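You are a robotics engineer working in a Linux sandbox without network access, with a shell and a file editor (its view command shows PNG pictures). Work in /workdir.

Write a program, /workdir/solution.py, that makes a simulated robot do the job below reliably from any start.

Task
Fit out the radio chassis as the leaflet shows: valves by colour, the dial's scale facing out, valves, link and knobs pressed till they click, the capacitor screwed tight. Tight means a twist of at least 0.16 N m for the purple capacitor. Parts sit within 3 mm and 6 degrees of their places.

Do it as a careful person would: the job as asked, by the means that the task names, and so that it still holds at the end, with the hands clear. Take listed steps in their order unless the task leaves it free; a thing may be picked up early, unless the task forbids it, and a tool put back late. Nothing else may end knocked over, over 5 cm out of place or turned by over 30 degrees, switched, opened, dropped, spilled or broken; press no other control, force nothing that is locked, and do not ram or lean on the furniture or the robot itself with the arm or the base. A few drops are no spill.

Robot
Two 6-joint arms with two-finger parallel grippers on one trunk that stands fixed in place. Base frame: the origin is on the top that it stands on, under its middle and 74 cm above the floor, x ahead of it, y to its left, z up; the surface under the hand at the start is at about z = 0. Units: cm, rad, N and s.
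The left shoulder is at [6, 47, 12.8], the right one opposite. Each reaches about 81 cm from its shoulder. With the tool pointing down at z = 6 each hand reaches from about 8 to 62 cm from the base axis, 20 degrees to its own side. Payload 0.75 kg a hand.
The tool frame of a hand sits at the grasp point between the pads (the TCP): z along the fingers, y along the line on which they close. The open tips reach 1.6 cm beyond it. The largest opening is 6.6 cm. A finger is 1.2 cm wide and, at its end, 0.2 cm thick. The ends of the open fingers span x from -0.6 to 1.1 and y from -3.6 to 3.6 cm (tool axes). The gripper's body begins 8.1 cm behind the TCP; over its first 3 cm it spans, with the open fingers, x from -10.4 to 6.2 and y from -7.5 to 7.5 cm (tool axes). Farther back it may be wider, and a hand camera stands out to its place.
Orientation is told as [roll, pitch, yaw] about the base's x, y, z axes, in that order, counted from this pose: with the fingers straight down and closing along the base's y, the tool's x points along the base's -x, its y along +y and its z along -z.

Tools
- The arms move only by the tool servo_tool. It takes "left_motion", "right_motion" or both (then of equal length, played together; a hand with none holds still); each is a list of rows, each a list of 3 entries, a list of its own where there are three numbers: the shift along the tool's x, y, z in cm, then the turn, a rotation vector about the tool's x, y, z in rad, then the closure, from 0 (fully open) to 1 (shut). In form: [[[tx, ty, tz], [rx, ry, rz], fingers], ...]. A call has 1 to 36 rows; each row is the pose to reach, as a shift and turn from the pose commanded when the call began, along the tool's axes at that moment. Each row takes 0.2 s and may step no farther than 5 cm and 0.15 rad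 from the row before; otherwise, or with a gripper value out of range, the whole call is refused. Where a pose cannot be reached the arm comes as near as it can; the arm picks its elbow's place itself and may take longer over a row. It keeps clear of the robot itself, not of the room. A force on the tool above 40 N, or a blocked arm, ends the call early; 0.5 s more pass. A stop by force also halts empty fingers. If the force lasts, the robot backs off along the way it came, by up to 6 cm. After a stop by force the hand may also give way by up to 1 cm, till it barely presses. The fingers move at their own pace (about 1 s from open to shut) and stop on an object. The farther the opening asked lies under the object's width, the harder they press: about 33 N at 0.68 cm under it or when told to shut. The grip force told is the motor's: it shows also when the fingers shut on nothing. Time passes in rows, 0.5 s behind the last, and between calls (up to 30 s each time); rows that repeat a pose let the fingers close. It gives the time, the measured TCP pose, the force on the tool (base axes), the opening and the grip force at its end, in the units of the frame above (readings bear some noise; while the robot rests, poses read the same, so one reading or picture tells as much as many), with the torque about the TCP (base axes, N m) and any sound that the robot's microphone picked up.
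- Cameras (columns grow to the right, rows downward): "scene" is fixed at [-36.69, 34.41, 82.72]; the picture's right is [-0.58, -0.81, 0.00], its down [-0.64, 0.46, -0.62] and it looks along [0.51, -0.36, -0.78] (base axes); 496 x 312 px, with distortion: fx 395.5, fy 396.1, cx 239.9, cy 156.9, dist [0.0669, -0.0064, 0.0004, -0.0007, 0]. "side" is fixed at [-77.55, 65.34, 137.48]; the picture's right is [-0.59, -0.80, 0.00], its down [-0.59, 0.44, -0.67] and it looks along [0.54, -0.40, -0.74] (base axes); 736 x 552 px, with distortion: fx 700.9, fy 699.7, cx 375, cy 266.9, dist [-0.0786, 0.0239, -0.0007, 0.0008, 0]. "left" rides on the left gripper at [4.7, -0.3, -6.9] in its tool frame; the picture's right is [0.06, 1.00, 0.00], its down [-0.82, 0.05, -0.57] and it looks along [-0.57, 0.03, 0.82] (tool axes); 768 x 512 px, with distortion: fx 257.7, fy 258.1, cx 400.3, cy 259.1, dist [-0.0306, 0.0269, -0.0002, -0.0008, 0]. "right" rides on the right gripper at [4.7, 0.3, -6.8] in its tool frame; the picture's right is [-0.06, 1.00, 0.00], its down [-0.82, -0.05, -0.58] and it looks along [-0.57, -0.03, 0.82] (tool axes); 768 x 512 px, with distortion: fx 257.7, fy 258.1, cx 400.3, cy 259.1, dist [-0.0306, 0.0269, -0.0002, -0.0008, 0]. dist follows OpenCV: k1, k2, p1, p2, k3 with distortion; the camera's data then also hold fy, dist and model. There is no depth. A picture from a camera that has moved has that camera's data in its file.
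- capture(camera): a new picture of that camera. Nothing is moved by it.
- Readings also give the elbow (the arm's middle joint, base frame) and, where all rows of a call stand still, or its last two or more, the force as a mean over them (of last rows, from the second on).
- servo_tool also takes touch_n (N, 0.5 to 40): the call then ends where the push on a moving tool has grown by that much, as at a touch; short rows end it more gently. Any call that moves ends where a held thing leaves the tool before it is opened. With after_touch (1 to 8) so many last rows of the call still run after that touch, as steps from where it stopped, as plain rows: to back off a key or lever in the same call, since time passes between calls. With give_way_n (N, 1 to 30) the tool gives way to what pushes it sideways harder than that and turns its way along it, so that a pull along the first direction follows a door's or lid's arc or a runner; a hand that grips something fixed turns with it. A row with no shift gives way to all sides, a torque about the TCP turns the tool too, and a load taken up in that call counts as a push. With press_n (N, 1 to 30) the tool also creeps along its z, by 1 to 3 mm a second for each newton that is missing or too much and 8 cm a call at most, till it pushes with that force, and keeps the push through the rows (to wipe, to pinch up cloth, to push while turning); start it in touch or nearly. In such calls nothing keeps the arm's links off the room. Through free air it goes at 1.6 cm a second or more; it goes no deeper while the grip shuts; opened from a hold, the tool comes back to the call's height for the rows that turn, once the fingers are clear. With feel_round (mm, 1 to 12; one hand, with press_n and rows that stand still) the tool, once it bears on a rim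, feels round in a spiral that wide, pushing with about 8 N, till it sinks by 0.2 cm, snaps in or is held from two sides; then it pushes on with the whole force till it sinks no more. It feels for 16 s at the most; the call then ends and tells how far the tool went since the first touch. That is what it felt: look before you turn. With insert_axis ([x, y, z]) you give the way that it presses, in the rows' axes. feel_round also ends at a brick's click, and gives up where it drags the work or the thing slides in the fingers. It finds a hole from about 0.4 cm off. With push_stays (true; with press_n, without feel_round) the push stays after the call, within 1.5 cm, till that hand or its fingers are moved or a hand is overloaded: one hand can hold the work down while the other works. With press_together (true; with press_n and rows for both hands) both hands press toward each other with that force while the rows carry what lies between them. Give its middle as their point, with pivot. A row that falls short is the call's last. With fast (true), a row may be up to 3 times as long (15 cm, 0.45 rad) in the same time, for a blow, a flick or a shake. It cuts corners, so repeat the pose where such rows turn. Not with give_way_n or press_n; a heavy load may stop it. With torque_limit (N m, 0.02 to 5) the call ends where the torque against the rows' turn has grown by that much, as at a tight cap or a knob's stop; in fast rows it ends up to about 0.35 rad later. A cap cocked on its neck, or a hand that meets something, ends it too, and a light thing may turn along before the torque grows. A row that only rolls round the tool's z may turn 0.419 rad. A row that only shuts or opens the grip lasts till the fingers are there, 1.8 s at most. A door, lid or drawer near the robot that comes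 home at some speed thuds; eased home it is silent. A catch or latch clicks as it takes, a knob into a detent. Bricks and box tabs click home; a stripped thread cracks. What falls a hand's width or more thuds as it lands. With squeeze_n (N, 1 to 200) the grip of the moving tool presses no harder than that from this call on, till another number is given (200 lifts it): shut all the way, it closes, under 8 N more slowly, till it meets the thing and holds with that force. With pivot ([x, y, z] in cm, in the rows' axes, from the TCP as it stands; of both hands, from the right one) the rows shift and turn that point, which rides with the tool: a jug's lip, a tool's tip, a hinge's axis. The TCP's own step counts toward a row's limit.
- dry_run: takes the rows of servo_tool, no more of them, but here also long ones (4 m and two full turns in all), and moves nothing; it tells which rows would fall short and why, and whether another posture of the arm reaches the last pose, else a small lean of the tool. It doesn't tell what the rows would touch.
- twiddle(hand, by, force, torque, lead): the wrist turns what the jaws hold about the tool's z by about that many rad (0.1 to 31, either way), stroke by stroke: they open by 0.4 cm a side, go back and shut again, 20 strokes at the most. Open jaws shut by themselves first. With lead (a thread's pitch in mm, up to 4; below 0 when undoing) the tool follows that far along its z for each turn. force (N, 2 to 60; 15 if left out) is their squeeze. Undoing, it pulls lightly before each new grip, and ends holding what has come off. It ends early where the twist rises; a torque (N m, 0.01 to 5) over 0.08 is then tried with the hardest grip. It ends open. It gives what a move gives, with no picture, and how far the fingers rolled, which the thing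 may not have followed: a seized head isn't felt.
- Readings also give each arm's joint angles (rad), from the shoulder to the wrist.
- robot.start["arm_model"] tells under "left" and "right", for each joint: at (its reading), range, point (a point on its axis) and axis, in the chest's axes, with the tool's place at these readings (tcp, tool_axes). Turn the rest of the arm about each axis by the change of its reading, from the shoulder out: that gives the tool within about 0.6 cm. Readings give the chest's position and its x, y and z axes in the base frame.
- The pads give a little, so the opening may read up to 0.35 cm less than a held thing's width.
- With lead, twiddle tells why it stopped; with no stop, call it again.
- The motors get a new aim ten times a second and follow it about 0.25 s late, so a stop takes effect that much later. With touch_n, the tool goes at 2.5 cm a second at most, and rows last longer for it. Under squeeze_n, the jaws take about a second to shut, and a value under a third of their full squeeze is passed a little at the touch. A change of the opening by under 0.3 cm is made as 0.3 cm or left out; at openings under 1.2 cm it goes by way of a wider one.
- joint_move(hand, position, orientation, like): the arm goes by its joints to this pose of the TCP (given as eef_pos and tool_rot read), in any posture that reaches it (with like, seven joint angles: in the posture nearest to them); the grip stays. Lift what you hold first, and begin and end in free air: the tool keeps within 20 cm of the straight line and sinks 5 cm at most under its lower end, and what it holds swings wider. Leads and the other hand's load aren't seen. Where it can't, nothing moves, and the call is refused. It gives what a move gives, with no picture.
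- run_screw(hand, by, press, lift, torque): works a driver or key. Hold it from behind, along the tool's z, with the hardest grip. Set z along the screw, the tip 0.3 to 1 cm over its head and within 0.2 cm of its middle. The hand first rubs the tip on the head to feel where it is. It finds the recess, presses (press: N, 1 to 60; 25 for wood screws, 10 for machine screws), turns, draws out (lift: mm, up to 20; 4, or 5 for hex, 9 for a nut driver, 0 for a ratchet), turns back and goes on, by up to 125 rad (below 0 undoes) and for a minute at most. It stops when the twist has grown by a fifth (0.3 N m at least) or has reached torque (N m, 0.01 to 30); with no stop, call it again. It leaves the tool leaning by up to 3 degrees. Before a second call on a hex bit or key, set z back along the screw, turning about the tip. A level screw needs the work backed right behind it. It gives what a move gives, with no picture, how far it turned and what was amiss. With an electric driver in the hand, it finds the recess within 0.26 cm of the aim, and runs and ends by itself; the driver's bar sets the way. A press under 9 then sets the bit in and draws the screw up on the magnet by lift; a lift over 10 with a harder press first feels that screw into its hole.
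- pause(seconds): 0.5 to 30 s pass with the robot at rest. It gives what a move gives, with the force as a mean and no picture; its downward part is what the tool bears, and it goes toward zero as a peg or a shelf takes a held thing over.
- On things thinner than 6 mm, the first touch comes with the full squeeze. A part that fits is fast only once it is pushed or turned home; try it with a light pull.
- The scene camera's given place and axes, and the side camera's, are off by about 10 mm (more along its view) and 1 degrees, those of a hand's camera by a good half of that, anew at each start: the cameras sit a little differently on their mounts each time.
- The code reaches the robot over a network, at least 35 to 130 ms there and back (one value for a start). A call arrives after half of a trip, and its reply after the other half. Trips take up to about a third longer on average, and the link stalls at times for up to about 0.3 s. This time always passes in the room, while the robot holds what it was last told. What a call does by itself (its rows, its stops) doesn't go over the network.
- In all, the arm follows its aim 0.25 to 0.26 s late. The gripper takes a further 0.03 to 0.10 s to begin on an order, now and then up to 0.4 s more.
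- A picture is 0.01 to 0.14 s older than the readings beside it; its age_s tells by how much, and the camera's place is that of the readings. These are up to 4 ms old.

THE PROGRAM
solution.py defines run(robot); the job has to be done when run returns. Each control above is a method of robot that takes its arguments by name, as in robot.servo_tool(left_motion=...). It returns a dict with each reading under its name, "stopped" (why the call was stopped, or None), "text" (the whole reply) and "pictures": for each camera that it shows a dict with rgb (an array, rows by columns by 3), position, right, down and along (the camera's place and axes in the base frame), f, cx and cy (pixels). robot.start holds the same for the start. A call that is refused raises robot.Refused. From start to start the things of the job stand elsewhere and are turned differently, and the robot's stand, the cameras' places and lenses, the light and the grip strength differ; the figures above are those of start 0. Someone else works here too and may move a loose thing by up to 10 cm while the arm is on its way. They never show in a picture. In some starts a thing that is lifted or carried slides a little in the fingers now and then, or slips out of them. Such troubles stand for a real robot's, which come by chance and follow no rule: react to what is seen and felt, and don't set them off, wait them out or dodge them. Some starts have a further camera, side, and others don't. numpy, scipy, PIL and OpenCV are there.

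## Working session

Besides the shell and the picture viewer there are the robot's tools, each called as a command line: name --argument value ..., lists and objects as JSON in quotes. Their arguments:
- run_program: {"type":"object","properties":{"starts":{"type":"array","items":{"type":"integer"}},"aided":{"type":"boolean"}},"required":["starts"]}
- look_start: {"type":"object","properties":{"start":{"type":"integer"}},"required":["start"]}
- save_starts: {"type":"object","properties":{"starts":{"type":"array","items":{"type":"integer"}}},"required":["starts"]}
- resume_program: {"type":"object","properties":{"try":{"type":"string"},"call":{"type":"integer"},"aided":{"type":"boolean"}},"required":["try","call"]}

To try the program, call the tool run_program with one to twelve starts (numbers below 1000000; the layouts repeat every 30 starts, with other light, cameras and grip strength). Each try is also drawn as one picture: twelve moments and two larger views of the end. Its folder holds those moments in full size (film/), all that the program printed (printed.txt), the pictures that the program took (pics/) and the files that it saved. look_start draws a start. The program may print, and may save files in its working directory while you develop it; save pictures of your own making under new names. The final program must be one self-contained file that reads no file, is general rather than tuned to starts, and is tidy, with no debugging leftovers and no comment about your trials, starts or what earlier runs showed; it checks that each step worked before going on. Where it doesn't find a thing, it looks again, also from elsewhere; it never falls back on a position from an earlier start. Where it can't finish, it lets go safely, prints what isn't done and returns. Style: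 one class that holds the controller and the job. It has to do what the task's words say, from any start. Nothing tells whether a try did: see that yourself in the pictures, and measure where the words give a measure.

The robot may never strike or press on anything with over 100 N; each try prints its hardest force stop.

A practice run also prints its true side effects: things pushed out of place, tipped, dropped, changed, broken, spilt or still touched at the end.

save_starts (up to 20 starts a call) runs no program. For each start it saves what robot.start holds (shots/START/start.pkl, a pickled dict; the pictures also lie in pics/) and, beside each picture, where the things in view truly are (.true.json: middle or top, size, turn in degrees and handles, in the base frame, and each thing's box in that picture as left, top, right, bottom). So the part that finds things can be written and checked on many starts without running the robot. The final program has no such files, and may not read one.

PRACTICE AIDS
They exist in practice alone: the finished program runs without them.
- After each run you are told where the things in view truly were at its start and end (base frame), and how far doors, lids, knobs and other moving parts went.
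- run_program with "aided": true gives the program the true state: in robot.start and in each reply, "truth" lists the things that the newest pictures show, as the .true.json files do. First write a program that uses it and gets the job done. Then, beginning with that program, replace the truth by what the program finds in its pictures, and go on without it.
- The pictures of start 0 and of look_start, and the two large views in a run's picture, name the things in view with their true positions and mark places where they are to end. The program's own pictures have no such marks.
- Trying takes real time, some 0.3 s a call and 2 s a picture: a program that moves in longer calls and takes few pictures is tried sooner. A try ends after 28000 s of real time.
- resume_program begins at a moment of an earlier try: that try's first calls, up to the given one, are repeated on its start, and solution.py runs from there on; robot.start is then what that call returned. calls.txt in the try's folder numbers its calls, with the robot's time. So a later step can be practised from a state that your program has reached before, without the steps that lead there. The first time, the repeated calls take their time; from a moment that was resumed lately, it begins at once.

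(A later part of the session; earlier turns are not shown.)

View /workdir/runs/028_start160/film.png

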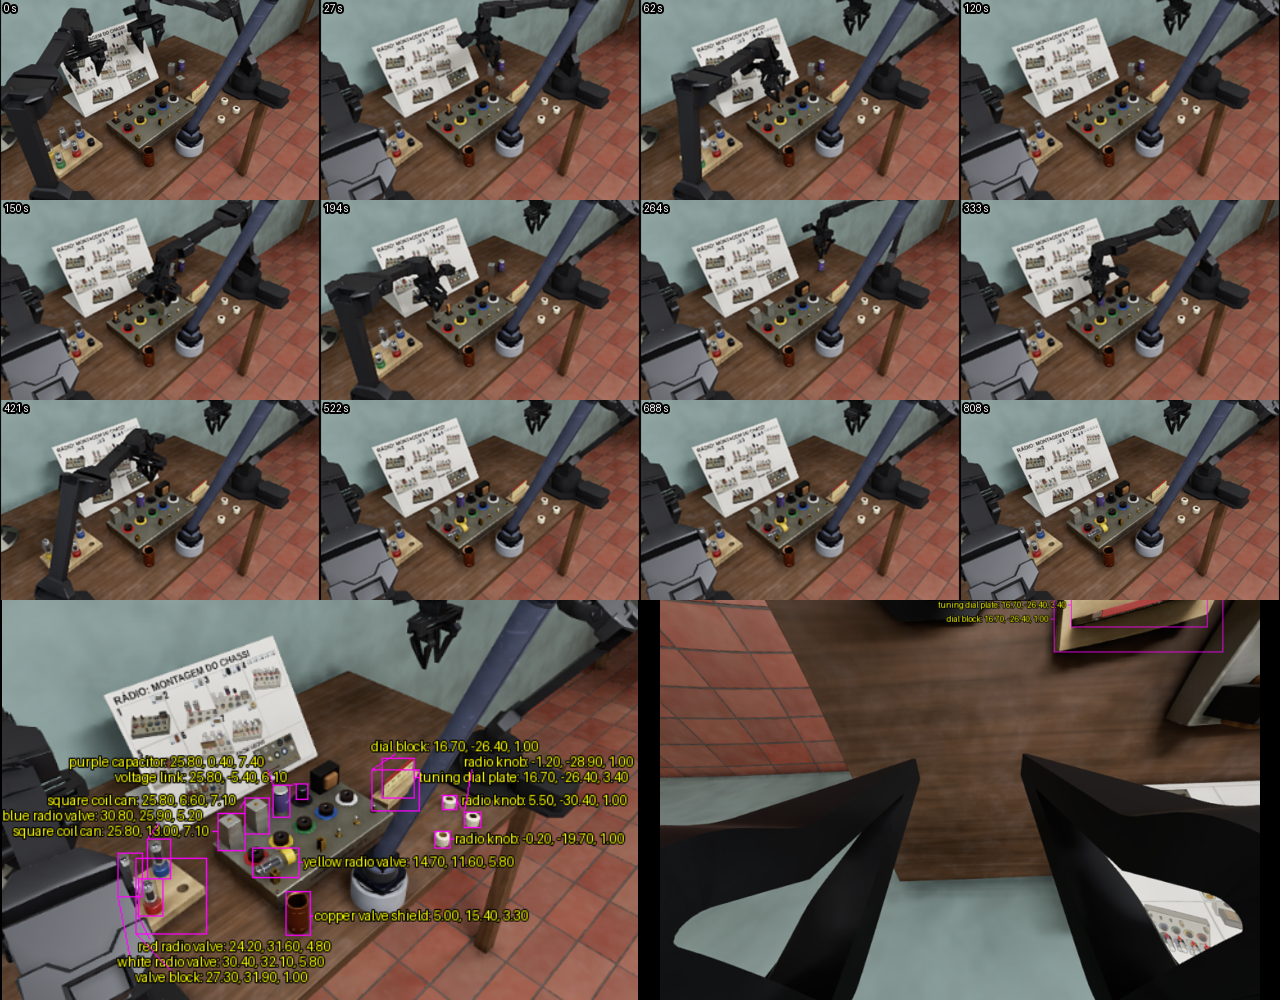

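```bash
cd /workdir && wc -l dev/src/*.py dev/radio.py solution.py && cat dev/src/8find.py
```

```text
    92 dev/src/1head.py
    60 dev/src/2geo.py
   124 dev/src/3vis.py
   179 dev/src/3w_look.py
    88 dev/src/4solid.py
   203 dev/src/5arm.py
   203 dev/src/6plan.py
   153 dev/src/7see.py
   173 dev/src/8find.py
   244 dev/src/9job.py
  1519 dev/radio.py
  1498 solution.py
  4536 total
    def refer(self, picture):
        """Lets the arm go by the chassis as this picture shows it, until it next travels."""
        guess = picture.pose
        picture.clear = picture.clear.copy()
        for part in self.parts:
            pose = next((self.where(arm) @ arm.held for arm in self.arms.values() if arm.part is part), part.pose)
            corners = apply(inverse(guess) @ pose, part_points(part.name) * (1.15, 1.15, 1))
            if corners[:, 2].min() > 0.5:
                cv2.fillConvexPoly(picture.clear, cv2.convexHull(pixels(picture, corners).astype(np.int32)), 0)
        seen = self.sight_chassis(picture, 1.9)
        picture.arm.local = rigid(picture.pose @ inverse(guess) @ picture.arm.local)
        picture.clear = self.finger_mask(picture, picture.gap)
        return seen

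    def survey(self, arm, round_=0):
        """Pictures of an arm's side of the table; each round looks from elsewhere."""
        self.park(self.other(arm))
        pictures = []
        for x, y in ((27, 30), (22, 41), (15, 27), (6, 25)):
            yaw, higher = arm.side * (0, -0.6, 0.5)[round_ % 3], 2 * (round_ % 3)
            with contextlib.suppress(Trouble):
                self.travel(arm, self.base @ tool((x + higher, arm.side * (y - higher), 22 + higher), yaw, -0.2))
                pictures.append(self.snap(arm))
        return pictures

    def area(self, xs, ys):
        return np.array([xs, ys]) + self.base[:2, 3:]

    def missing(self, name):
        return sum(step_name == name for step_name, _ in STEPS) - sum(part.name == name for part in self.parts)

    def vacant(self, name, pose):
        """Whether a part could be at pose, given all that is known to be elsewhere."""
        middle = apply(pose, KINDS[name].height / 2 * UP)
        return distances(middle[None, None], self.solids()[1:]).min() > 0.4 * KINDS[name].width

    def candidates(self, pictures, name, rests, key, least):
        """Yields the poses, each with its merit, at which the pictures show a part in one of its rests."""
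        for score, pose in search(pictures, name, rests, key, 0.33, self.area((-8, 45), (-56, 56))):
            views = [picture for picture in pictures if in_view(picture, name, pose) > 0.7]
            if score > 0.12 and views and self.vacant(name, pose):
                pose, rating = max((relocate(picture, name, pose, 1.2) for picture in views), key=lambda each: each[1])
                merit = min(score, 0.55) + rating
                if rating > 0.24 and merit > least:
                    yield merit, shifted(pose, (rests[0] - pose)[2, 3] * UP)

    def seek(self, pictures, name, fallen):
        """Adds the missing parts of a kind that the pictures show; with fallen, also those that lie on their side."""
        paint, height, foot = SIGNS[name]
        yaws = {"can": np.arange(6) * np.pi / 12, "dial": np.arange(96) * np.pi / 48}.get(name, [0])
        found = list(self.candidates(pictures, name, [upright(0, 0, foot, yaw) for yaw in yaws], (paint, height), 0.5))
        if fallen and name in FALLEN:
            paint, least = FALLEN[name]
            rests = [on_its_side(name, 0, 0, yaw) for yaw in np.arange(48) * np.pi / 24]
            found += self.candidates(pictures, name, rests, (paint, 0.9 * KINDS[name].width), least)
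        for _, pose in sorted(found, key=lambda each: -each[0]):
            if self.missing(name) and self.vacant(name, pose):
                self.parts.append(SimpleNamespace(name=name, pose=pose, fitted=False))
                if lying(pose) and name != "shield":
                    self.examine(self.parts[-1])

    def examine(self, part):
        """Looks at a lying part from both ends, where there is room, to tell its top from its foot."""
        middle, axis = apply(part.pose, KINDS[part.name].height / 2 * UP), part.pose[:3, 2]
        poses, ratings = [part.pose, end_for_end(part.name, part.pose)], np.zeros(2)
        arm = self.arms["left" if middle[1] > self.base[1, 3] else "right"]
        self.park(self.other(arm))
        for out in (axis, -axis):
            goals = (tool((*(middle + away * out)[:2], height), np.arctan2(-out[1], -out[0]))
                     for away, height in ((13, 13), (9, 9), (11, 16)))
            for goal in goals:
                with contextlib.suppress(Trouble):
                    if distances(apply(goal, self.body(arm))[None], self.solids()).min() > 1:
                        self.travel(arm, goal)
                        picture = self.snap(arm)
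                        ratings += [relocate(picture, part.name, pose, 1.2)[1] for pose in poses]
                        break
        part.pose = poses[ratings.argmax()]

    def seek_leaflet(self, pictures):
        rests = [upright(0, 0, 0, yaw) for yaw in np.arange(-0.5, 0.51, 0.04)]
        score, pose = next(search(pictures, "leaflet", rests, ("paper", 6), 1, self.area((28, 48), (-30, 30))))
        if score > 0.4:
            self.fixtures["leaflet"] = Solid(pose @ LEANING @ frame((0.5, 0, 0)), (1, 42, 30))

    def take_stock(self, pictures, fallen=False):
        if "leaflet" not in self.fixtures:
            self.seek_leaflet(pictures)
        for name in SIGNS:
            if self.missing(name):
                self.seek(pictures, name, fallen)
        for part in self.parts:
            if part.name == "dial":
                self.fixtures.setdefault("dial block", Solid(shifted(part.pose, -part.pose[2, 3] * UP), (4.5, 14.5, 2)))
        plugs = [part.pose[:2, 3] for part in self.parts if part.name in SOCKETS]
        if len(plugs) == len(SOCKETS):
            middle, size, degrees = cv2.minAreaRect(np.float32(plugs))
            stand = Solid(upright(*middle, 0, np.radians(degrees)), (*np.add(size, 6), 1.4))
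            self.fixtures.setdefault("valve block", stand)

    def get_ready(self):
        """Calibrates both arms and finds all parts, looking again while some are missing."""
        pictures = []
        for hand in ("right", "left"):
            self.learn_arm(self.arms[hand], hand == "right")
            pictures += self.survey(self.arms[hand])
        self.take_stock(pictures)
        for round_ in (1, 2):
            if any(map(self.missing, SIGNS)) or "leaflet" not in self.fixtures:
                self.take_stock([picture for arm in self.arms.values() for picture in self.survey(arm, round_)])

    def look_around(self, name, plan, round_):
        """Looks for a part that is missing, first on the side where it was last."""
        arms = sorted(self.arms.values(), key=lambda arm: plan is None or arm is not plan.arm)
        for arm in arms:
            if self.missing(name):
                self.take_stock(self.survey(arm, round_), fallen=True)

    def lose(self, part):
        self.parts = [other for other in self.parts if other is not part]
        return Trouble(f"the {part.name} is not where it was")

    def sight_held(self, picture):
        """Notes how the held part has moved in the fingers, and whether it is still there."""
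        arm, here = picture.arm, self.where(picture.arm)
        name, kind, pose = arm.part.name, KINDS[arm.part.name], here @ arm.held
        if self.gap(arm) < 0.6 * kind.gap:
            raise Trouble(f"the {name} has slipped out")
        pivot = frame(apply(here, PAD), spin((0, 0, heading(here))))
        if name == "dial":
            arm.held = rigid(inverse(here) @ self.sight_dial(picture, pose, pivot))
            return
        spread = [0.1, 0.07, 0.1, 0.008, 0.015, 0.01 if kind.turns <= 4 else 1e-5]
        near, slides = (grid(np.arange(-0.16, 0.17, 0.08), [0], np.arange(-depth, 0.31, 0.06))
                        for depth in (0.42, kind.height - kind.hold + 0.3))
        found, rating = locate(picture, name, pose, pivot, spread, near, margin=0.08)
        for tilts, doubt in (([0], 1), (np.arange(-0.4, 0.41, 0.08), SEEN if arm.jolted else 0.15)):
            if rating < doubt:
                moved = locate(picture, name, here @ arm.taken, pivot, spread, slides, grid([0], tilts, [0]))
                found, rating = moved if moved[1] > max(rating + 0.1, SURE) else (found, rating)
        if rating > FAINT:
            arm.held = rigid(inverse(here) @ found)

    def sight_dial(self, picture, pose, pivot):
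        """The held dial's pose: within its plane as the watching hand sees it, and across as its own hand does."""
        watcher = self.other(picture.arm)
        if watcher.post == "watching":
            view = self.snap(watcher)
            self.refer(view)
            found, rating = locate(view, "dial", pose, pivot, [0.2, 1e-3, 0.2, 1e-5, 0.03, 1e-5],
                                   grid(np.arange(-1.2, 1.3, 0.15), [0], np.arange(-1.95, 0.8, 0.15)),
                                   grid([0], np.arange(-12, 13) * 0.03, [0]), 0.03)
            pose = found if rating > FAINT else pose
        found, rating = locate(picture, "dial", pose, pivot, [1e-3, 0.1, 1e-3, 0.006, 1e-5, 0.02],
                               grid([0], np.arange(-0.2, 0.21, 0.02), [0]),
                               grid([0], [0], np.arange(-3, 4) * 0.01), 0.03)
        return found if rating > FAINT else pose

    def is_home(self, arm, part):
        """Looks at a part that was let go. Where it plainly sits too high or askew, notes that."""
        picture, seat = self.snap(arm), part.pose
        self.refer(picture)
        shifts = grid(np.arange(-0.4, 0.41, 0.1), np.arange(-0.4, 0.41, 0.1), np.arange(-0.2, 3, 0.15))
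        spread = [0.1, 0.1, 0.1, 1e-5, 1e-5, 0.05 if KINDS[part.name].turns <= 4 else 1e-5]
        pose, rating = locate(picture, part.name, seat, seat, spread, shifts, margin=0.1)
        if rating < 0.12 and not self.clicked:
            raise self.lose(part)
        points = part_points(part.name)
        if rating < SEEN or abs(apply(pose, points) - apply(seat, points)).max() < 0.5:
            return True
        part.pose = pose
        return False
```

```bash
cd /workdir && cat dev/src/9job.py
```

```text
    # ---- handling parts

    def checked(self, reply):
        if reply["stopped"]:
            raise Trouble(reply["stopped"])

    def take(self, plan):
        """Looks at the part from close by, comes down round it, looks again, grips it and lifts it."""
        arm, part, kind = plan.arm, plan.part, KINDS[plan.part.name]
        self.grip(arm, kind.width + PLAY)
        self.travel(arm, shifted(plan.pick @ plan.grasp, plan.lift * UP))
        for _ in range(4):
            pose, rating = relocate(self.snap(arm), part.name, plan.pick, 1.2)
            miss = np.linalg.norm((pose - plan.pick)[:2, 3])
            if rating < (SEEN if miss > 0.6 else FAINT):
                raise self.lose(part)
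            part.pose = plan.pick = pose
            if miss < 0.4:
                break
            self.checked(self.move(arm, shifted(pose @ plan.grasp, plan.lift * UP)))
        goal = plan.pick @ plan.grasp
        self.checked(self.move(arm, shifted(goal, plan.lift * UP), shifted(goal, 0.2 * UP), stride=1, touch_n=22))
        self.settle(arm, goal, 0.1)
        if np.linalg.norm((self.where(arm) - goal)[:3, 3]) > 0.6:
            raise Trouble(f"the hand does not get down to the {part.name}")
        pose, rating = relocate(self.snap(arm), part.name, plan.pick, 0.45)
        if rating > FAINT:
            part.pose = plan.pick = pose
        self.settle(arm, plan.pick @ plan.grasp, 0.1)
        held = inverse(self.where(arm)) @ plan.pick
        self.grip(arm, 0, squeeze_n=200)
        if abs(self.gap(arm) - kind.gap) > (0.2 if part.name == "dial" else 0.5):
            raise self.lose(part)
        held[1, 3] = 0
        arm.part, arm.held, arm.taken, arm.jolted = part, held, held, False
        self.checked(self.move(arm, shifted(self.where(arm), 2 * UP), stride=0.5))
        self.checked(self.move(arm, shifted(plan.pick @ plan.grasp, plan.lift * UP)))
        self.sight_held(self.snap(arm))

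    def carrying(self, arm, foot, height):
        """The tool's pose that has the held part upright over foot, at a height."""
        return shifted(foot, (height - foot[2, 3]) * UP) @ inverse(arm.held)

    def align(self, arm, foot, height):
        """Brings the held part over foot, going by what the camera shows of the part and the chassis."""
        for look in range(4):
            picture = self.snap(arm)
            self.refer(picture)
            self.sight_held(picture)
            miss = np.linalg.norm((self.where(arm) @ arm.held - foot)[:2, 3])
            self.settle(arm, self.carrying(arm, foot, height), 0.05)
            if look and miss < 0.15:
                return

    def foot_height(self, arm):
        return (self.where(arm) @ arm.held)[2, 3]

    def sink(self, arm, foot, height):
        """Lowers the held part in short steps. Tells whether it got down without being caught."""
        start = self.foot_height(arm)
        for level in np.linspace(start, height, int(abs(start - height) / 1.1) + 2)[1:]:
            self.checked(self.move(arm, self.carrying(arm, foot, level), stride=0.3, free=False))
            if self.foot_height(arm) > level + 0.35:
                return False
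        return True

    def press(self, arm, foot, force):
        pose = self.carrying(arm, foot, self.foot_height(arm))
        return self.push(arm, pose, force, (pose @ arm.held)[:3, 3])

    def seat(self, arm, foot, plan, firmly):
        """Lowers the held part onto foot and presses it home, but not hard while it seems to stand on a rim."""
        spring, self.clicked = KINDS[plan.part.name].spring, False
        self.align(arm, foot, plan.hover)
        if not plan.final:
            self.sink(arm, foot, foot[2, 3] - 0.6)
            self.press(arm, foot, 3)
            return self.foot_height(arm) < foot[2, 3] + 0.9
        if not self.sink(arm, foot, spring or foot[2, 3] + 0.2):
            return False
        for force in (8, 13, 17, 21, 25, 29) if spring else ():
            above = self.foot_height(arm) - foot[2, 3]
            amiss = force > 13 and (above < -0.3 or above > 0.68 and not firmly)
            if self.clicked or amiss or self.press(arm, foot, force)["stopped"]:
                break
        self.press(arm, foot, 4)
        return self.clicked if spring else self.foot_height(arm) < foot[2, 3] + 0.45

    def slot_in(self, arm, foot, plan):
        """Lets the dial's near end into its post first and draws it up to that post's back, then levels it."""
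        near = np.sign(self.shoulder(arm)[1] - foot[1, 3])
        loose, snug, level = (foot @ frame((0, near * shift, 0), spin((-tilt * near, 0, 0)))
                              for shift, tilt in ((-0.35, 0.16), (0.25, 0.16), (0.27, 0)))

        def corners_under(height):
            self.sight_held(self.snap(arm))
            return apply(self.where(arm) @ arm.held, [(0, -6, 0), (0, 6, 0)])[:, 2].max() < height

        self.align(arm, loose, plan.hover)
        if not self.sink(arm, loose, 6.9):
            return False
        self.settle(arm, self.carrying(arm, snug, 6.9), 0.1, 2)
        self.checked(self.move(arm, self.carrying(arm, level, 5.8), stride=0.2, free=False))
        if not corners_under(6.7):
            return False
        self.checked(self.move(arm, *(self.carrying(arm, foot, z) for z in (5.3, 4.4)), stride=0.2, free=False))
        for force in (8, 4):
            self.press(arm, foot, force)
        return corners_under(5.2)

    def roll(self, arm, angles, end, force=0, **options):
        """Turns the wrist alone, with the other joints at angles and pressing down with force."""
        turns = np.linspace(self.joints(arm)[5], end, int(abs(end - self.joints(arm)[5]) / 0.14) + 2)[1:]
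        if not force:
            return self.play(arm, [np.r_[angles[:5], turn] for turn in turns])
        load = self.load(arm, angles, -force * UP, np.array([*STUD, DECK]))
        aim = angles + load + np.clip(load / 0.003, -1, 1) * self.slack(arm, angles)[0]
        return self.command(arm, [np.r_[aim[:5], turn] for turn in turns], **options)

    def screw(self, arm):
        """Runs the capacitor down with a light grip, then tightens it in small steps with the hardest."""
        kind, here = KINDS["capacitor"], self.where(arm)
        angles = self.angles_for(arm, tool((*STUD, here[2, 3]), heading(here)), self.joints(arm))
        clockwise = -np.sign(self.forward(arm, angles)[1][5, 5])

        def regrip(turn, squeeze):
            self.rest(arm)
            self.grip(arm, kind.width + PLAY)
            self.roll(arm, angles, turn)
            self.settle(arm, self.true_pose(arm, np.r_[angles[:5], turn]))
            self.grip(arm, 0, squeeze_n=squeeze)
            if abs(self.gap(arm) - kind.gap) > 0.4:
                raise Trouble("the capacitor is not in the fingers")

        for _ in range(9):
            if self.roll(arm, angles, 2.8 * clockwise, 4, torque_limit=0.1)["stopped"]:
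                regrip(-0.5 * clockwise, 200)
                twists = []
                while len(twists) < 16 and max(twists, default=0) < 0.36:
                    reply = self.command(arm, [self.joints(arm) + arm.lead + (0, 0, 0, 0, 0, 0.03 * clockwise)])
                    twists.append(reply[arm.hand + "_moment"][2])
                if max(twists) >= 0.36 or np.mean(twists[-4:]) > 0.24:
                    self.rest(arm)
                    return
            regrip(-2.8 * clockwise, 10)
        raise Trouble("the capacitor does not tighten")

    def release(self, arm, foot):
        """Opens the fingers and rises clear of the part, which stays at foot."""
        part, kind = arm.part, KINDS[arm.part.name]
        self.grip(arm, kind.width + PLAY)
        part.pose, arm.part = foot, None
        self.rise(arm, kind.height - kind.hold + 3)

    def rise(self, arm, by):
        """Goes straight up, by less where the arm does not reach so high."""
        here = self.where(arm)
        for share in (1, 0.7, 0.4):
            with contextlib.suppress(Trouble):
                self.move(arm, shifted(here, share * min(by, self.headroom(arm, here) + 1) * UP), stride=1)
                return

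    def put(self, plan):
        """Brings the held part to its seat, feeling round for the way in if it is caught."""
        arm, part, watcher = plan.arm, plan.part, self.other(plan.arm)
        if part.name == "dial":
            self.watch(watcher)
        self.travel(arm, self.carrying(arm, plan.seat, plan.hover + 0.6))
        for attempt, shift in enumerate([0, 0, *(0.25 * np.exp(2.4j * np.arange(5)))]):
            foot = shifted(plan.seat, (shift.real, shift.imag, 0))
            if self.slot_in(arm, foot, plan) if part.name == "dial" else self.seat(arm, foot, plan, attempt % 3 == 1):
                break
            arm.jolted = attempt > 0
            clear = shifted(self.where(arm), (plan.hover - self.foot_height(arm)) * UP)
            self.checked(self.move(arm, clear, stride=0.5))
        else:
            raise Trouble(f"the {part.name} does not go in")
        rest = plan.seat
        if part.name == "capacitor" and plan.final:
            self.screw(arm)
            rest = shifted(rest, -0.4 * UP)
        self.release(arm, rest)
        part.fitted = (plan.final and self.is_home(watcher if watcher.post == "watching" else arm, part)
                       and (self.clicked or not KINDS[part.name].spring))

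    def let_go(self, plan):
        """Frees a hand after trouble: what it still holds is set down where it came from, or else right below."""
        arm, kind = plan.arm, KINDS[plan.part.name]
        if arm.part is not None and self.gap(arm) > 0.6 * kind.gap and arm.closure == 1:
            with contextlib.suppress(Trouble):
                self.travel(arm, self.carrying(arm, plan.pick, plan.pick[2, 3] + plan.lift))
                self.sight_held(self.snap(arm))
                self.settle(arm, self.carrying(arm, plan.pick, plan.pick[2, 3] + 2.5))
            here = self.where(arm)
            self.move(arm, shifted(here, (plan.pick[2, 3] - self.foot_height(arm)) * UP), stride=0.4, touch_n=14)
            self.release(arm, self.where(arm) @ arm.held)
        else:
            if arm.part is not None:
                self.lose(arm.part)
            arm.part = None
            self.grip(arm, kind.width + PLAY)
            self.rise(arm, 5)

    # ---- the job

    def fit(self, name, place):
        """Puts a part of a kind into its place, trying again after trouble."""
        reason = None
        for attempt in range(10):
            plan = None
            try:
                plan = self.choose(name, upright(*place, KINDS[name].seat))
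                self.take(plan)
                self.put(plan)
                if plan.part.fitted:
                    return
                if plan.final:
                    raise Trouble(f"the {name} is not home")
            except Trouble as trouble:
                reason = trouble
                if plan is not None:
                    plan.arm.setbacks.append(self.where(plan.arm))
                    self.let_go(plan)
                self.look_around(name, plan, attempt)
        raise reason or Trouble(f"the {name} does not get to its place")

    def work(self):
        steps = list(STEPS)
        try:
            self.get_ready()
            while steps:
                self.fit(*steps[0])
                del steps[0]
        except (Trouble, self.robot.Refused) as trouble:
            print(f"Stopped: {trouble}. Not fitted: {', '.join(name for name, _ in steps)}.")
        else:
            print("The chassis is fitted out.")
        for arm in self.arms.values():
            with contextlib.suppress(Trouble, self.robot.Refused):
                self.park(arm)


def run(robot):
    RadioFitter(robot).work()
```

```bash
cd /workdir && cat dev/src/1head.py dev/src/2geo.py dev/src/3vis.py
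```

```text
"""Fits out a radio chassis with two light arms and their hand cameras.

Lengths are in cm. Unless told otherwise, poses are 4x4 matrices in the chassis's frame: the
origin is on the table under its middle, x points to its back, y to its left and z up. A part's
own origin is the middle of its foot.
"""
import contextlib
import functools
import itertools
import re
from collections import namedtuple
from types import SimpleNamespace

import cv2
import numpy as np
from scipy.spatial.transform import Rotation

UP = np.array([0.0, 0.0, 1.0])
DOWN = np.diag([-1.0, 1.0, -1.0])          # the tool's axes with the fingers straight down
JOINTS = [0, 1, 3, 4, 5, 6]                # the readings that belong to real joints
STIFFNESS = np.array([70, 260, 265, 45, 115, 10]) * 100.0    # of the joints, N cm / rad
OPEN = 6.6
PLAY = 1.4                                 # how much wider than a part the fingers open for it
PAD, WRIST = (0.35, 0, 0.8), (0, 0, -20)   # in the tool's axes
REACH = 59.3                               # from shoulder to wrist, a little short of a straight arm
LUMA = np.array([0.299, 0.587, 0.114])
# A finger's outline as its camera sees it (tool axes, y counted from the pad).
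FINGER = np.array([[2.02, 2.89, -4.44], [0.91, 0.02, 1.65], [-0.09, -0.02, 1.55], [-3.5, 0.93, -7.51]])

DECK, ROUNDING = 4.2, 0.27                 # the deck's height, and the radius of its edges
SOCKETS = {"red": (0.4, 12.4), "yellow": (0.4, 6.2), "green": (0.4, 0.0), "blue": (0.4, -6.2),
           "white": (0.4, -12.4), "link": (6.8, -5.4)}
COILS = [(6.8, 13.0), (6.8, 6.6)]
STUD = (6.8, 0.4)
SPINDLES = [(-6.2, -3.0), (-6.2, -8.2), (-6.2, -13.4)]
SLOT = (-6.68, 8.0)
FREE_SPOTS = [(-3.3, -3.1), (-3.3, -9.3), (-3.3, 3.1)]       # on the deck, for passing a part to the other hand
VALVES = ("yellow", "green", "red", "white", "blue")        # in the order that leaves a hand the most room
# Colour steps are differences of log RGB, so that neither light nor colour cast changes them.
RING_STEPS = {"red": (-0.33, -0.95, -0.87), "yellow": (0.0, -0.17, -1.0), "green": (-0.82, -0.44, -0.73),
              "blue": (-0.96, -0.51, 0.15), "white": (0.4, 0.43, 0.55), "link": (-1.2, -1.2, -1.1)}
# Paints are log RGB too, counted from the table's wood. Shiny ones show only where they face up.
PAINTS = {"metal": (0.55, 0.85, 1.08), "brass": (0.25, 0.22, -0.3), "cream": (0.8, 1.03, 1.2),
          "purple": (-0.25, -0.15, 0.75), "black": (-1.2, -1.05, -0.9), "copper": (-0.5, -1.2, -1.6),
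          "hollow": (-1.9, -2.0, -1.9), "anode": (-0.58, -0.46, -0.28), "mica": (0.3, 0.55, 0.78),
          "scale": (0.75, 0.92, 0.85), "back": (-1.15, -1.2, -1.25), "strip": (0.4, -0.35, -0.25),
          "inside": (-1.15, -0.9, -0.65), "gleam": (0.1, -0.1, -0.42), "glow": (-1.0, -1.75, -1.8),
          "paper": (0.85, 1.1, 1.3), "red": (0.15, -0.78, -0.87), "yellow": (0.3, 0.3, -0.55),
          "green": (-0.7, 0.0, -0.33), "blue": (-0.85, -0.27, 0.45), "white": (0.25, 0.5, 0.7)}
SHINY = ("metal", "brass", "cream")
WOOD = np.array([4.51, 4.22, 3.91])
PROFILES = {"capacitor": [(0, 0, "metal"), (1.57, 0, "metal"), (1.6, 1.24, "purple"), (1.58, 5.52, "metal"),
                          (1.6, 5.73, "metal"), (1.41, 6.05, "metal"), (0, 6.05, None)],
            "link": [(0, 1.18, "black"), (1.24, 1.18, "black"), (1.24, 3.22, "black"), (1.04, 3.42, "black"),
                     (0, 3.42, None)],
            "shield": [(0, 0, "hollow"), (1.85, 0, "copper"), (1.87, 6.5, None), (1.6, 6.57, "hollow"),
                       (0, 6.57, None)],
            "fallen shield": [(0, 0, "glow"), (1.85, 0, "gleam"), (1.85, 6.65, "glow"), (0, 6.65, None)],
            "knob": [(0, 0, "cream"), (1.46, 0, "cream"), (1.46, 1.84, "cream"), (0.79, 2.07, "brass"),
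                     (0, 2.07, None)]}
# How a loose part is sought: by a paint, that paint's height, and the height of the part's foot on its stand.
SIGNS = {"dial": ("strip", 6.1, 0.6), "can": ("metal", 5.8, 0), "capacitor": ("purple", 3.5, 0),
         "knob": ("cream", 2, 0), "shield": ("hollow", 6, 0), "link": ("black", 2.5, 0.9),
         **{name: (name, 2.8, 0.9) for name in ("red", "yellow", "green", "blue", "white")}}
# Parts that can be told when they have fallen over: by which paint, and from what merit on.
FALLEN = {"can": ("metal", 0.9), "capacitor": ("purple", 0.9), "knob": ("cream", 0.75), "shield": ("gleam", 0.5)}
STEPS = [*(("can", place) for place in COILS), ("capacitor", STUD),
         *((name, SOCKETS[name]) for name in ("link", *VALVES)),
         ("shield", SOCKETS["green"]), ("dial", SLOT), *(("knob", place) for place in SPINDLES)]
# The least rating of a part that has moved in the fingers, of one in plain view, and of one where it is expected.
SURE, SEEN, FAINT = 0.32, 0.27, 0.19
LEANING = np.array([[0.891, 0, 0.454, 0], [0, 1, 0, 0], [-0.454, 0, 0.891, 0], [0, 0, 0, 1]])      # the leaflet's face

# hold: where the pads take the part, above its foot; gap: the opening when it is held there;
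# hover, spring and seat: the foot's height over its place, where its catch begins, and when home;
# turns: in how many ways round it may be taken and set.
Kind = namedtuple("Kind", "width length height hold gap hover spring seat turns leans")
SOME, MUCH = (0, 0.15, -0.15, 0.28, -0.28, 0.38, 0.46, -0.42), (0, -0.15, 0.2, -0.3, 0.4, -0.45, 0.55, -0.6, 0.65, 0.75)
STEEP = (0.8, 0.95, 1.1, 1.35, 1.57, -0.8, -0.92, -1.3, -1.57)       # for a part that lies on its side
KINDS = {"can": Kind(3.1, 3.1, 5.8, 4.2, 2.96, 9.7, None, 4.2, 4, SOME),
         "capacitor": Kind(3.2, 3.2, 6.0, 4.2, 3.08, 6.5, None, 4.8, 24, SOME),
         "link": Kind(2.5, 2.5, 3.4, 2.6, 2.35, 6.4, 5.05, 4.5, 24, SOME),
         "red": Kind(3.0, 3.0, 8.0, 4.2, 2.7, 6.4, 5.05, 4.5, 24, SOME),
         "yellow": Kind(3.4, 3.4, 9.2, 4.2, 2.8, 6.4, 5.05, 4.5, 24, SOME),
         "green": Kind(3.0, 3.0, 7.4, 4.2, 2.7, 6.4, 5.05, 4.5, 24, SOME),
         "blue": Kind(3.0, 3.0, 8.8, 4.2, 2.7, 6.4, 5.05, 4.5, 24, SOME),
         "white": Kind(3.4, 3.4, 9.9, 4.2, 2.8, 6.4, 5.05, 4.5, 24, SOME),
         "shield": Kind(3.8, 3.8, 6.6, 4.7, 3.69, 12.5, None, 4.4, 24, SOME),
         "dial": Kind(0.4, 12.0, 5.5, 4.1, 0.27, 8.6, None, 4.2, 1, MUCH),
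         "knob": Kind(2.9, 2.9, 2.0, 1.35, 2.7, 6.4, 5.2, 4.7, 24, MUCH)}


class Trouble(Exception):
    """A step did not work."""


def frame(place=(0, 0, 0), axes=np.eye(3)):
    pose = np.eye(4)
    pose[:3, :3], pose[:3, 3] = axes, place
    return pose


def spin(vector):
    return cv2.Rodrigues(np.asarray(vector, float))[0]


def step(six):
    return frame(six[:3], spin(six[3:]))


def six(pose):
    return np.r_[pose[:3, 3], Rotation.from_matrix(pose[:3, :3]).as_rotvec()]


def rigid(pose):
    """A pose without the rounding errors that build up in long products."""
    return step(six(pose))


def inverse(pose):
    return frame(-pose[:3, 3] @ pose[:3, :3], pose[:3, :3].T)


def apply(pose, points):
    return np.asarray(points, float) @ pose[:3, :3].T + pose[:3, 3]


def shifted(pose, shift):
    return frame(shift) @ pose


def upright(x, y, z, yaw=0.0):
    return frame((x, y, z), spin((0, 0, yaw)))


def tool(place, yaw=0.0, lean=0.0):
    """A tool pose. With a positive lean the fingers point ahead and the camera is on the low side."""
    return frame(place, spin((0, 0, yaw)) @ spin((0, -lean, 0)) @ DOWN)


def heading(pose):
    return np.arctan2(-pose[0, 1], pose[1, 1])


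def lying(pose):
    return bool(pose[2, 2] < 0.5)


def grid(*axes):
    return np.stack(np.meshgrid(*axes, indexing="ij"), -1).reshape(-1, len(axes))


# Outlines are rows of: point (3), direction (3), colour step from right to left (3), weight.

def edges(points, directions, colour=None, weight=1.0):
    rows = np.empty((len(points), 10))
    rows[:, :3], rows[:, 3:6], rows[:, 9] = points, directions, weight
    rows[:, 6:9] = np.nan if colour is None else colour
    return rows


def circle(centre, radius, count, colour=None, weight=1.0):
    angle = np.arange(count) * 2 * np.pi / count
    out = np.c_[np.cos(angle), np.sin(angle), 0 * angle]
    return edges(np.asarray(centre) + radius * out, np.cross(UP, out), colour, weight)


def line(start, end, count, colour=None, weight=1.0):
    start, way = np.asarray(start, float), np.subtract(end, start)
    along = (np.arange(count)[:, None] + 1) / (count + 1)
    return edges(start + along * way, way / np.linalg.norm(way), colour, weight)


def chassis_outline(eye):
    rows = []
    for name, place in SOCKETS.items():
        ring = circle((*place, DECK + 0.2), 2.35, 48, RING_STEPS[name], 0.3 if name == "yellow" else 1)
        ring[:, 2] -= 0.2 * (((ring[:, :2] - place) * (eye[:2] - ring[:, :2])).sum(1) > 0)
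        top = ring[:, :3] + (eye - ring[:, :3]) * 1.4 / (eye[2] - DECK)
        rows.append(ring[np.linalg.norm(top[:, :2] - place, axis=1) > 1.65])
    rows.append(circle((*STUD, DECK + 0.2), 1.19, 24, (-1.2, -1.5, -1.7)))
    corners = np.array([[1, 1, 1], [-1, 1, 1], [-1, -1, 1], [1, -1, 1]]) * (np.array([9.5, 16, DECK]) - ROUNDING)
    for ends in np.stack([corners, np.roll(corners, -1, 0)], 1):
        rim = np.cross(ends[1] - ends[0], eye - ends[0])
        if rim[2] > 0:
            rows.append(line(*(ends + ROUNDING * rim / np.linalg.norm(rim)), 24, (0.65, 0.9, 1.05)))
    rows += [circle((*place, DECK + 0.25), 0.73, 10, (-0.25, -0.45, -1.0), 0.3) for place in SPINDLES]
    return np.vstack(rows)


def finger_outline(gap):
    rows = []
    for side in (1, -1):
        corners = ((FINGER + (0, gap / 2, 0)) * (1, side, 1))[::side]
        for start, end in zip(corners, corners[1:]):
            rows.append(line(start, end, 4 + int(3 * np.linalg.norm(end - start)), (-1.3, -1.2, -1.1)))
    return np.vstack(rows)


def develop(shot):
    """A picture without lens distortion, ready for measuring."""
    focal = np.array([shot["f"], shot.get("fy", shot["f"])])
    centre = np.array([shot["cx"], shot["cy"]])
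    matrix = np.array([[focal[0], 0, centre[0]], [0, focal[1], centre[1]], [0, 0, 1]])
    height, width = shot["rgb"].shape[:2]
    across, down = cv2.initUndistortRectifyMap(matrix, np.array(shot.get("dist", [0] * 5), float), None,
                                               matrix, (width, height), cv2.CV_32FC1)
    rgb = cv2.remap(np.ascontiguousarray(shot["rgb"]), across, down, cv2.INTER_CUBIC)
    left, _, right = np.linalg.svd(np.array([shot["right"], shot["down"], shot["along"]]).T)
    clear = (across > 2) & (across < width - 3) & (down > 2) & (down < height - 3)
    rgb = cv2.GaussianBlur(rgb.astype(np.float32), (0, 0), 0.7)
    logs = np.log(rgb + 8) - WOOD.astype(np.float32)
    wood = logs[clear & (logs.std(2) < 0.1) & (abs(logs[..., 1]) < 0.7)]
    return SimpleNamespace(rgb=rgb, logs=logs - wood.sum(0) / np.float32(len(wood) + 10000), focal=focal, centre=centre,
                           clear=clear.astype(np.uint8), told=frame(shot["position"], left @ right))


def pixels(picture, points):
    """Where points given in the camera's axes lie in its picture."""
    return points[..., :2] / np.maximum(points[..., 2:], 0.3) * picture.focal + picture.centre


def sample(image, where):
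    flat = np.clip(where, -9, 4000).astype(np.float32).reshape(-1, 2)
    padded = np.concatenate([flat, np.zeros((-len(flat) % 1024 + 1024, 2), np.float32)]).reshape(-1, 1024, 2)
    values = cv2.remap(image, padded, None, cv2.INTER_LINEAR).reshape(-1, *image.shape[2:])
    return values[:len(flat)].reshape(*where.shape[:-1], *image.shape[2:])


def find_edges(picture, pose, rows, reach):
    """Seeks each outline point across its edge. pose leads into the camera's axes."""
    at = pixels(picture, apply(pose, rows[:, :3]))
    along = pixels(picture, apply(pose, rows[:, :3] + 0.01 * rows[:, 3:6])) - at
    along /= np.linalg.norm(along, axis=1, keepdims=True) + 1e-12
    across = np.c_[along[:, 1], -along[:, 0]]
    offsets = np.arange(-reach - 2, reach + 2.01, 0.5)
    probes = at[:, None] + offsets[:, None] * across[:, None]
    values = sum(sample(picture.rgb, probes + k * along[:, None]) for k in (-1, 0, 1)) / 3
    logs, wide = np.log(values + 8), values[:, 8:] - values[:, :-8]
    slope = ((values[:, 5:-3] - values[:, 3:-5]) * wide).sum(2) / np.sqrt(3 * (wide ** 2).sum(2) + 1e-6)
    wanted = rows[:, None, 6:9]
    miss = np.linalg.norm(logs[:, 8:] - logs[:, :-8] - wanted, axis=2) / np.linalg.norm(wanted, axis=2)
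    near = np.exp(-0.5 * (offsets[4:-4] / reach) ** 2)
    merit = slope * np.clip(2 * (0.85 - np.nan_to_num(miss)), 0, 1) * near
    merit = merit[:, 1:-1] * (slope[:, 1:-1] >= slope[:, 2:]) * (slope[:, 1:-1] >= slope[:, :-2])
    index, best = np.arange(len(rows)), merit.argmax(1)
    before, peak, after = (slope[index, best + k] for k in range(3))
    fine = np.clip(0.5 * (before - after) / np.minimum(before - 2 * peak + after, -1e-6), -1, 1)
    found = at + (offsets[best + 5] + 0.5 * fine)[:, None] * across
    seen = sample(picture.clear, at) > 0
    return found, across, seen, seen & (merit[index, best] > 2.0) & (sample(picture.clear, found) > 0)


def fit_outline(picture, outline, pose_of, spread, reaches=(6, 4, 3, 2, 2)):
    """Fits the parameters of pose_of (thing to camera), each expected within its spread of zero."""
    spread = np.asarray(spread, float)
    values = np.zeros(len(spread))
    for reach in reaches:
        rows = outline(inverse(pose_of(values))[:3, 3])
        found, across, seen, good = find_edges(picture, pose_of(values), rows, reach)

        def misses(at):
            return ((pixels(picture, apply(pose_of(at), rows[:, :3])) - found) * across).sum(1)

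        slopes = np.array([misses(values + 1e-4 * e) - misses(values) for e in np.eye(len(values))]).T / 1e-4
        for _ in range(6):
            miss = misses(values)
            weight = good * rows[:, 9] / (1 + (miss / max(reach / 4, 0.6)) ** 2) ** 2
            information = slopes.T @ (weight[:, None] * slopes)
            values = values - np.linalg.solve(information + np.diag(spread ** -2),
                                              slopes.T @ (weight * miss) + values / spread ** 2)
    hits = good & (abs(misses(values)) < 1)
    return SimpleNamespace(values=values, information=information, hits=int(hits.sum()),
                           share=hits.sum() / max(seen.sum(), 1))
```

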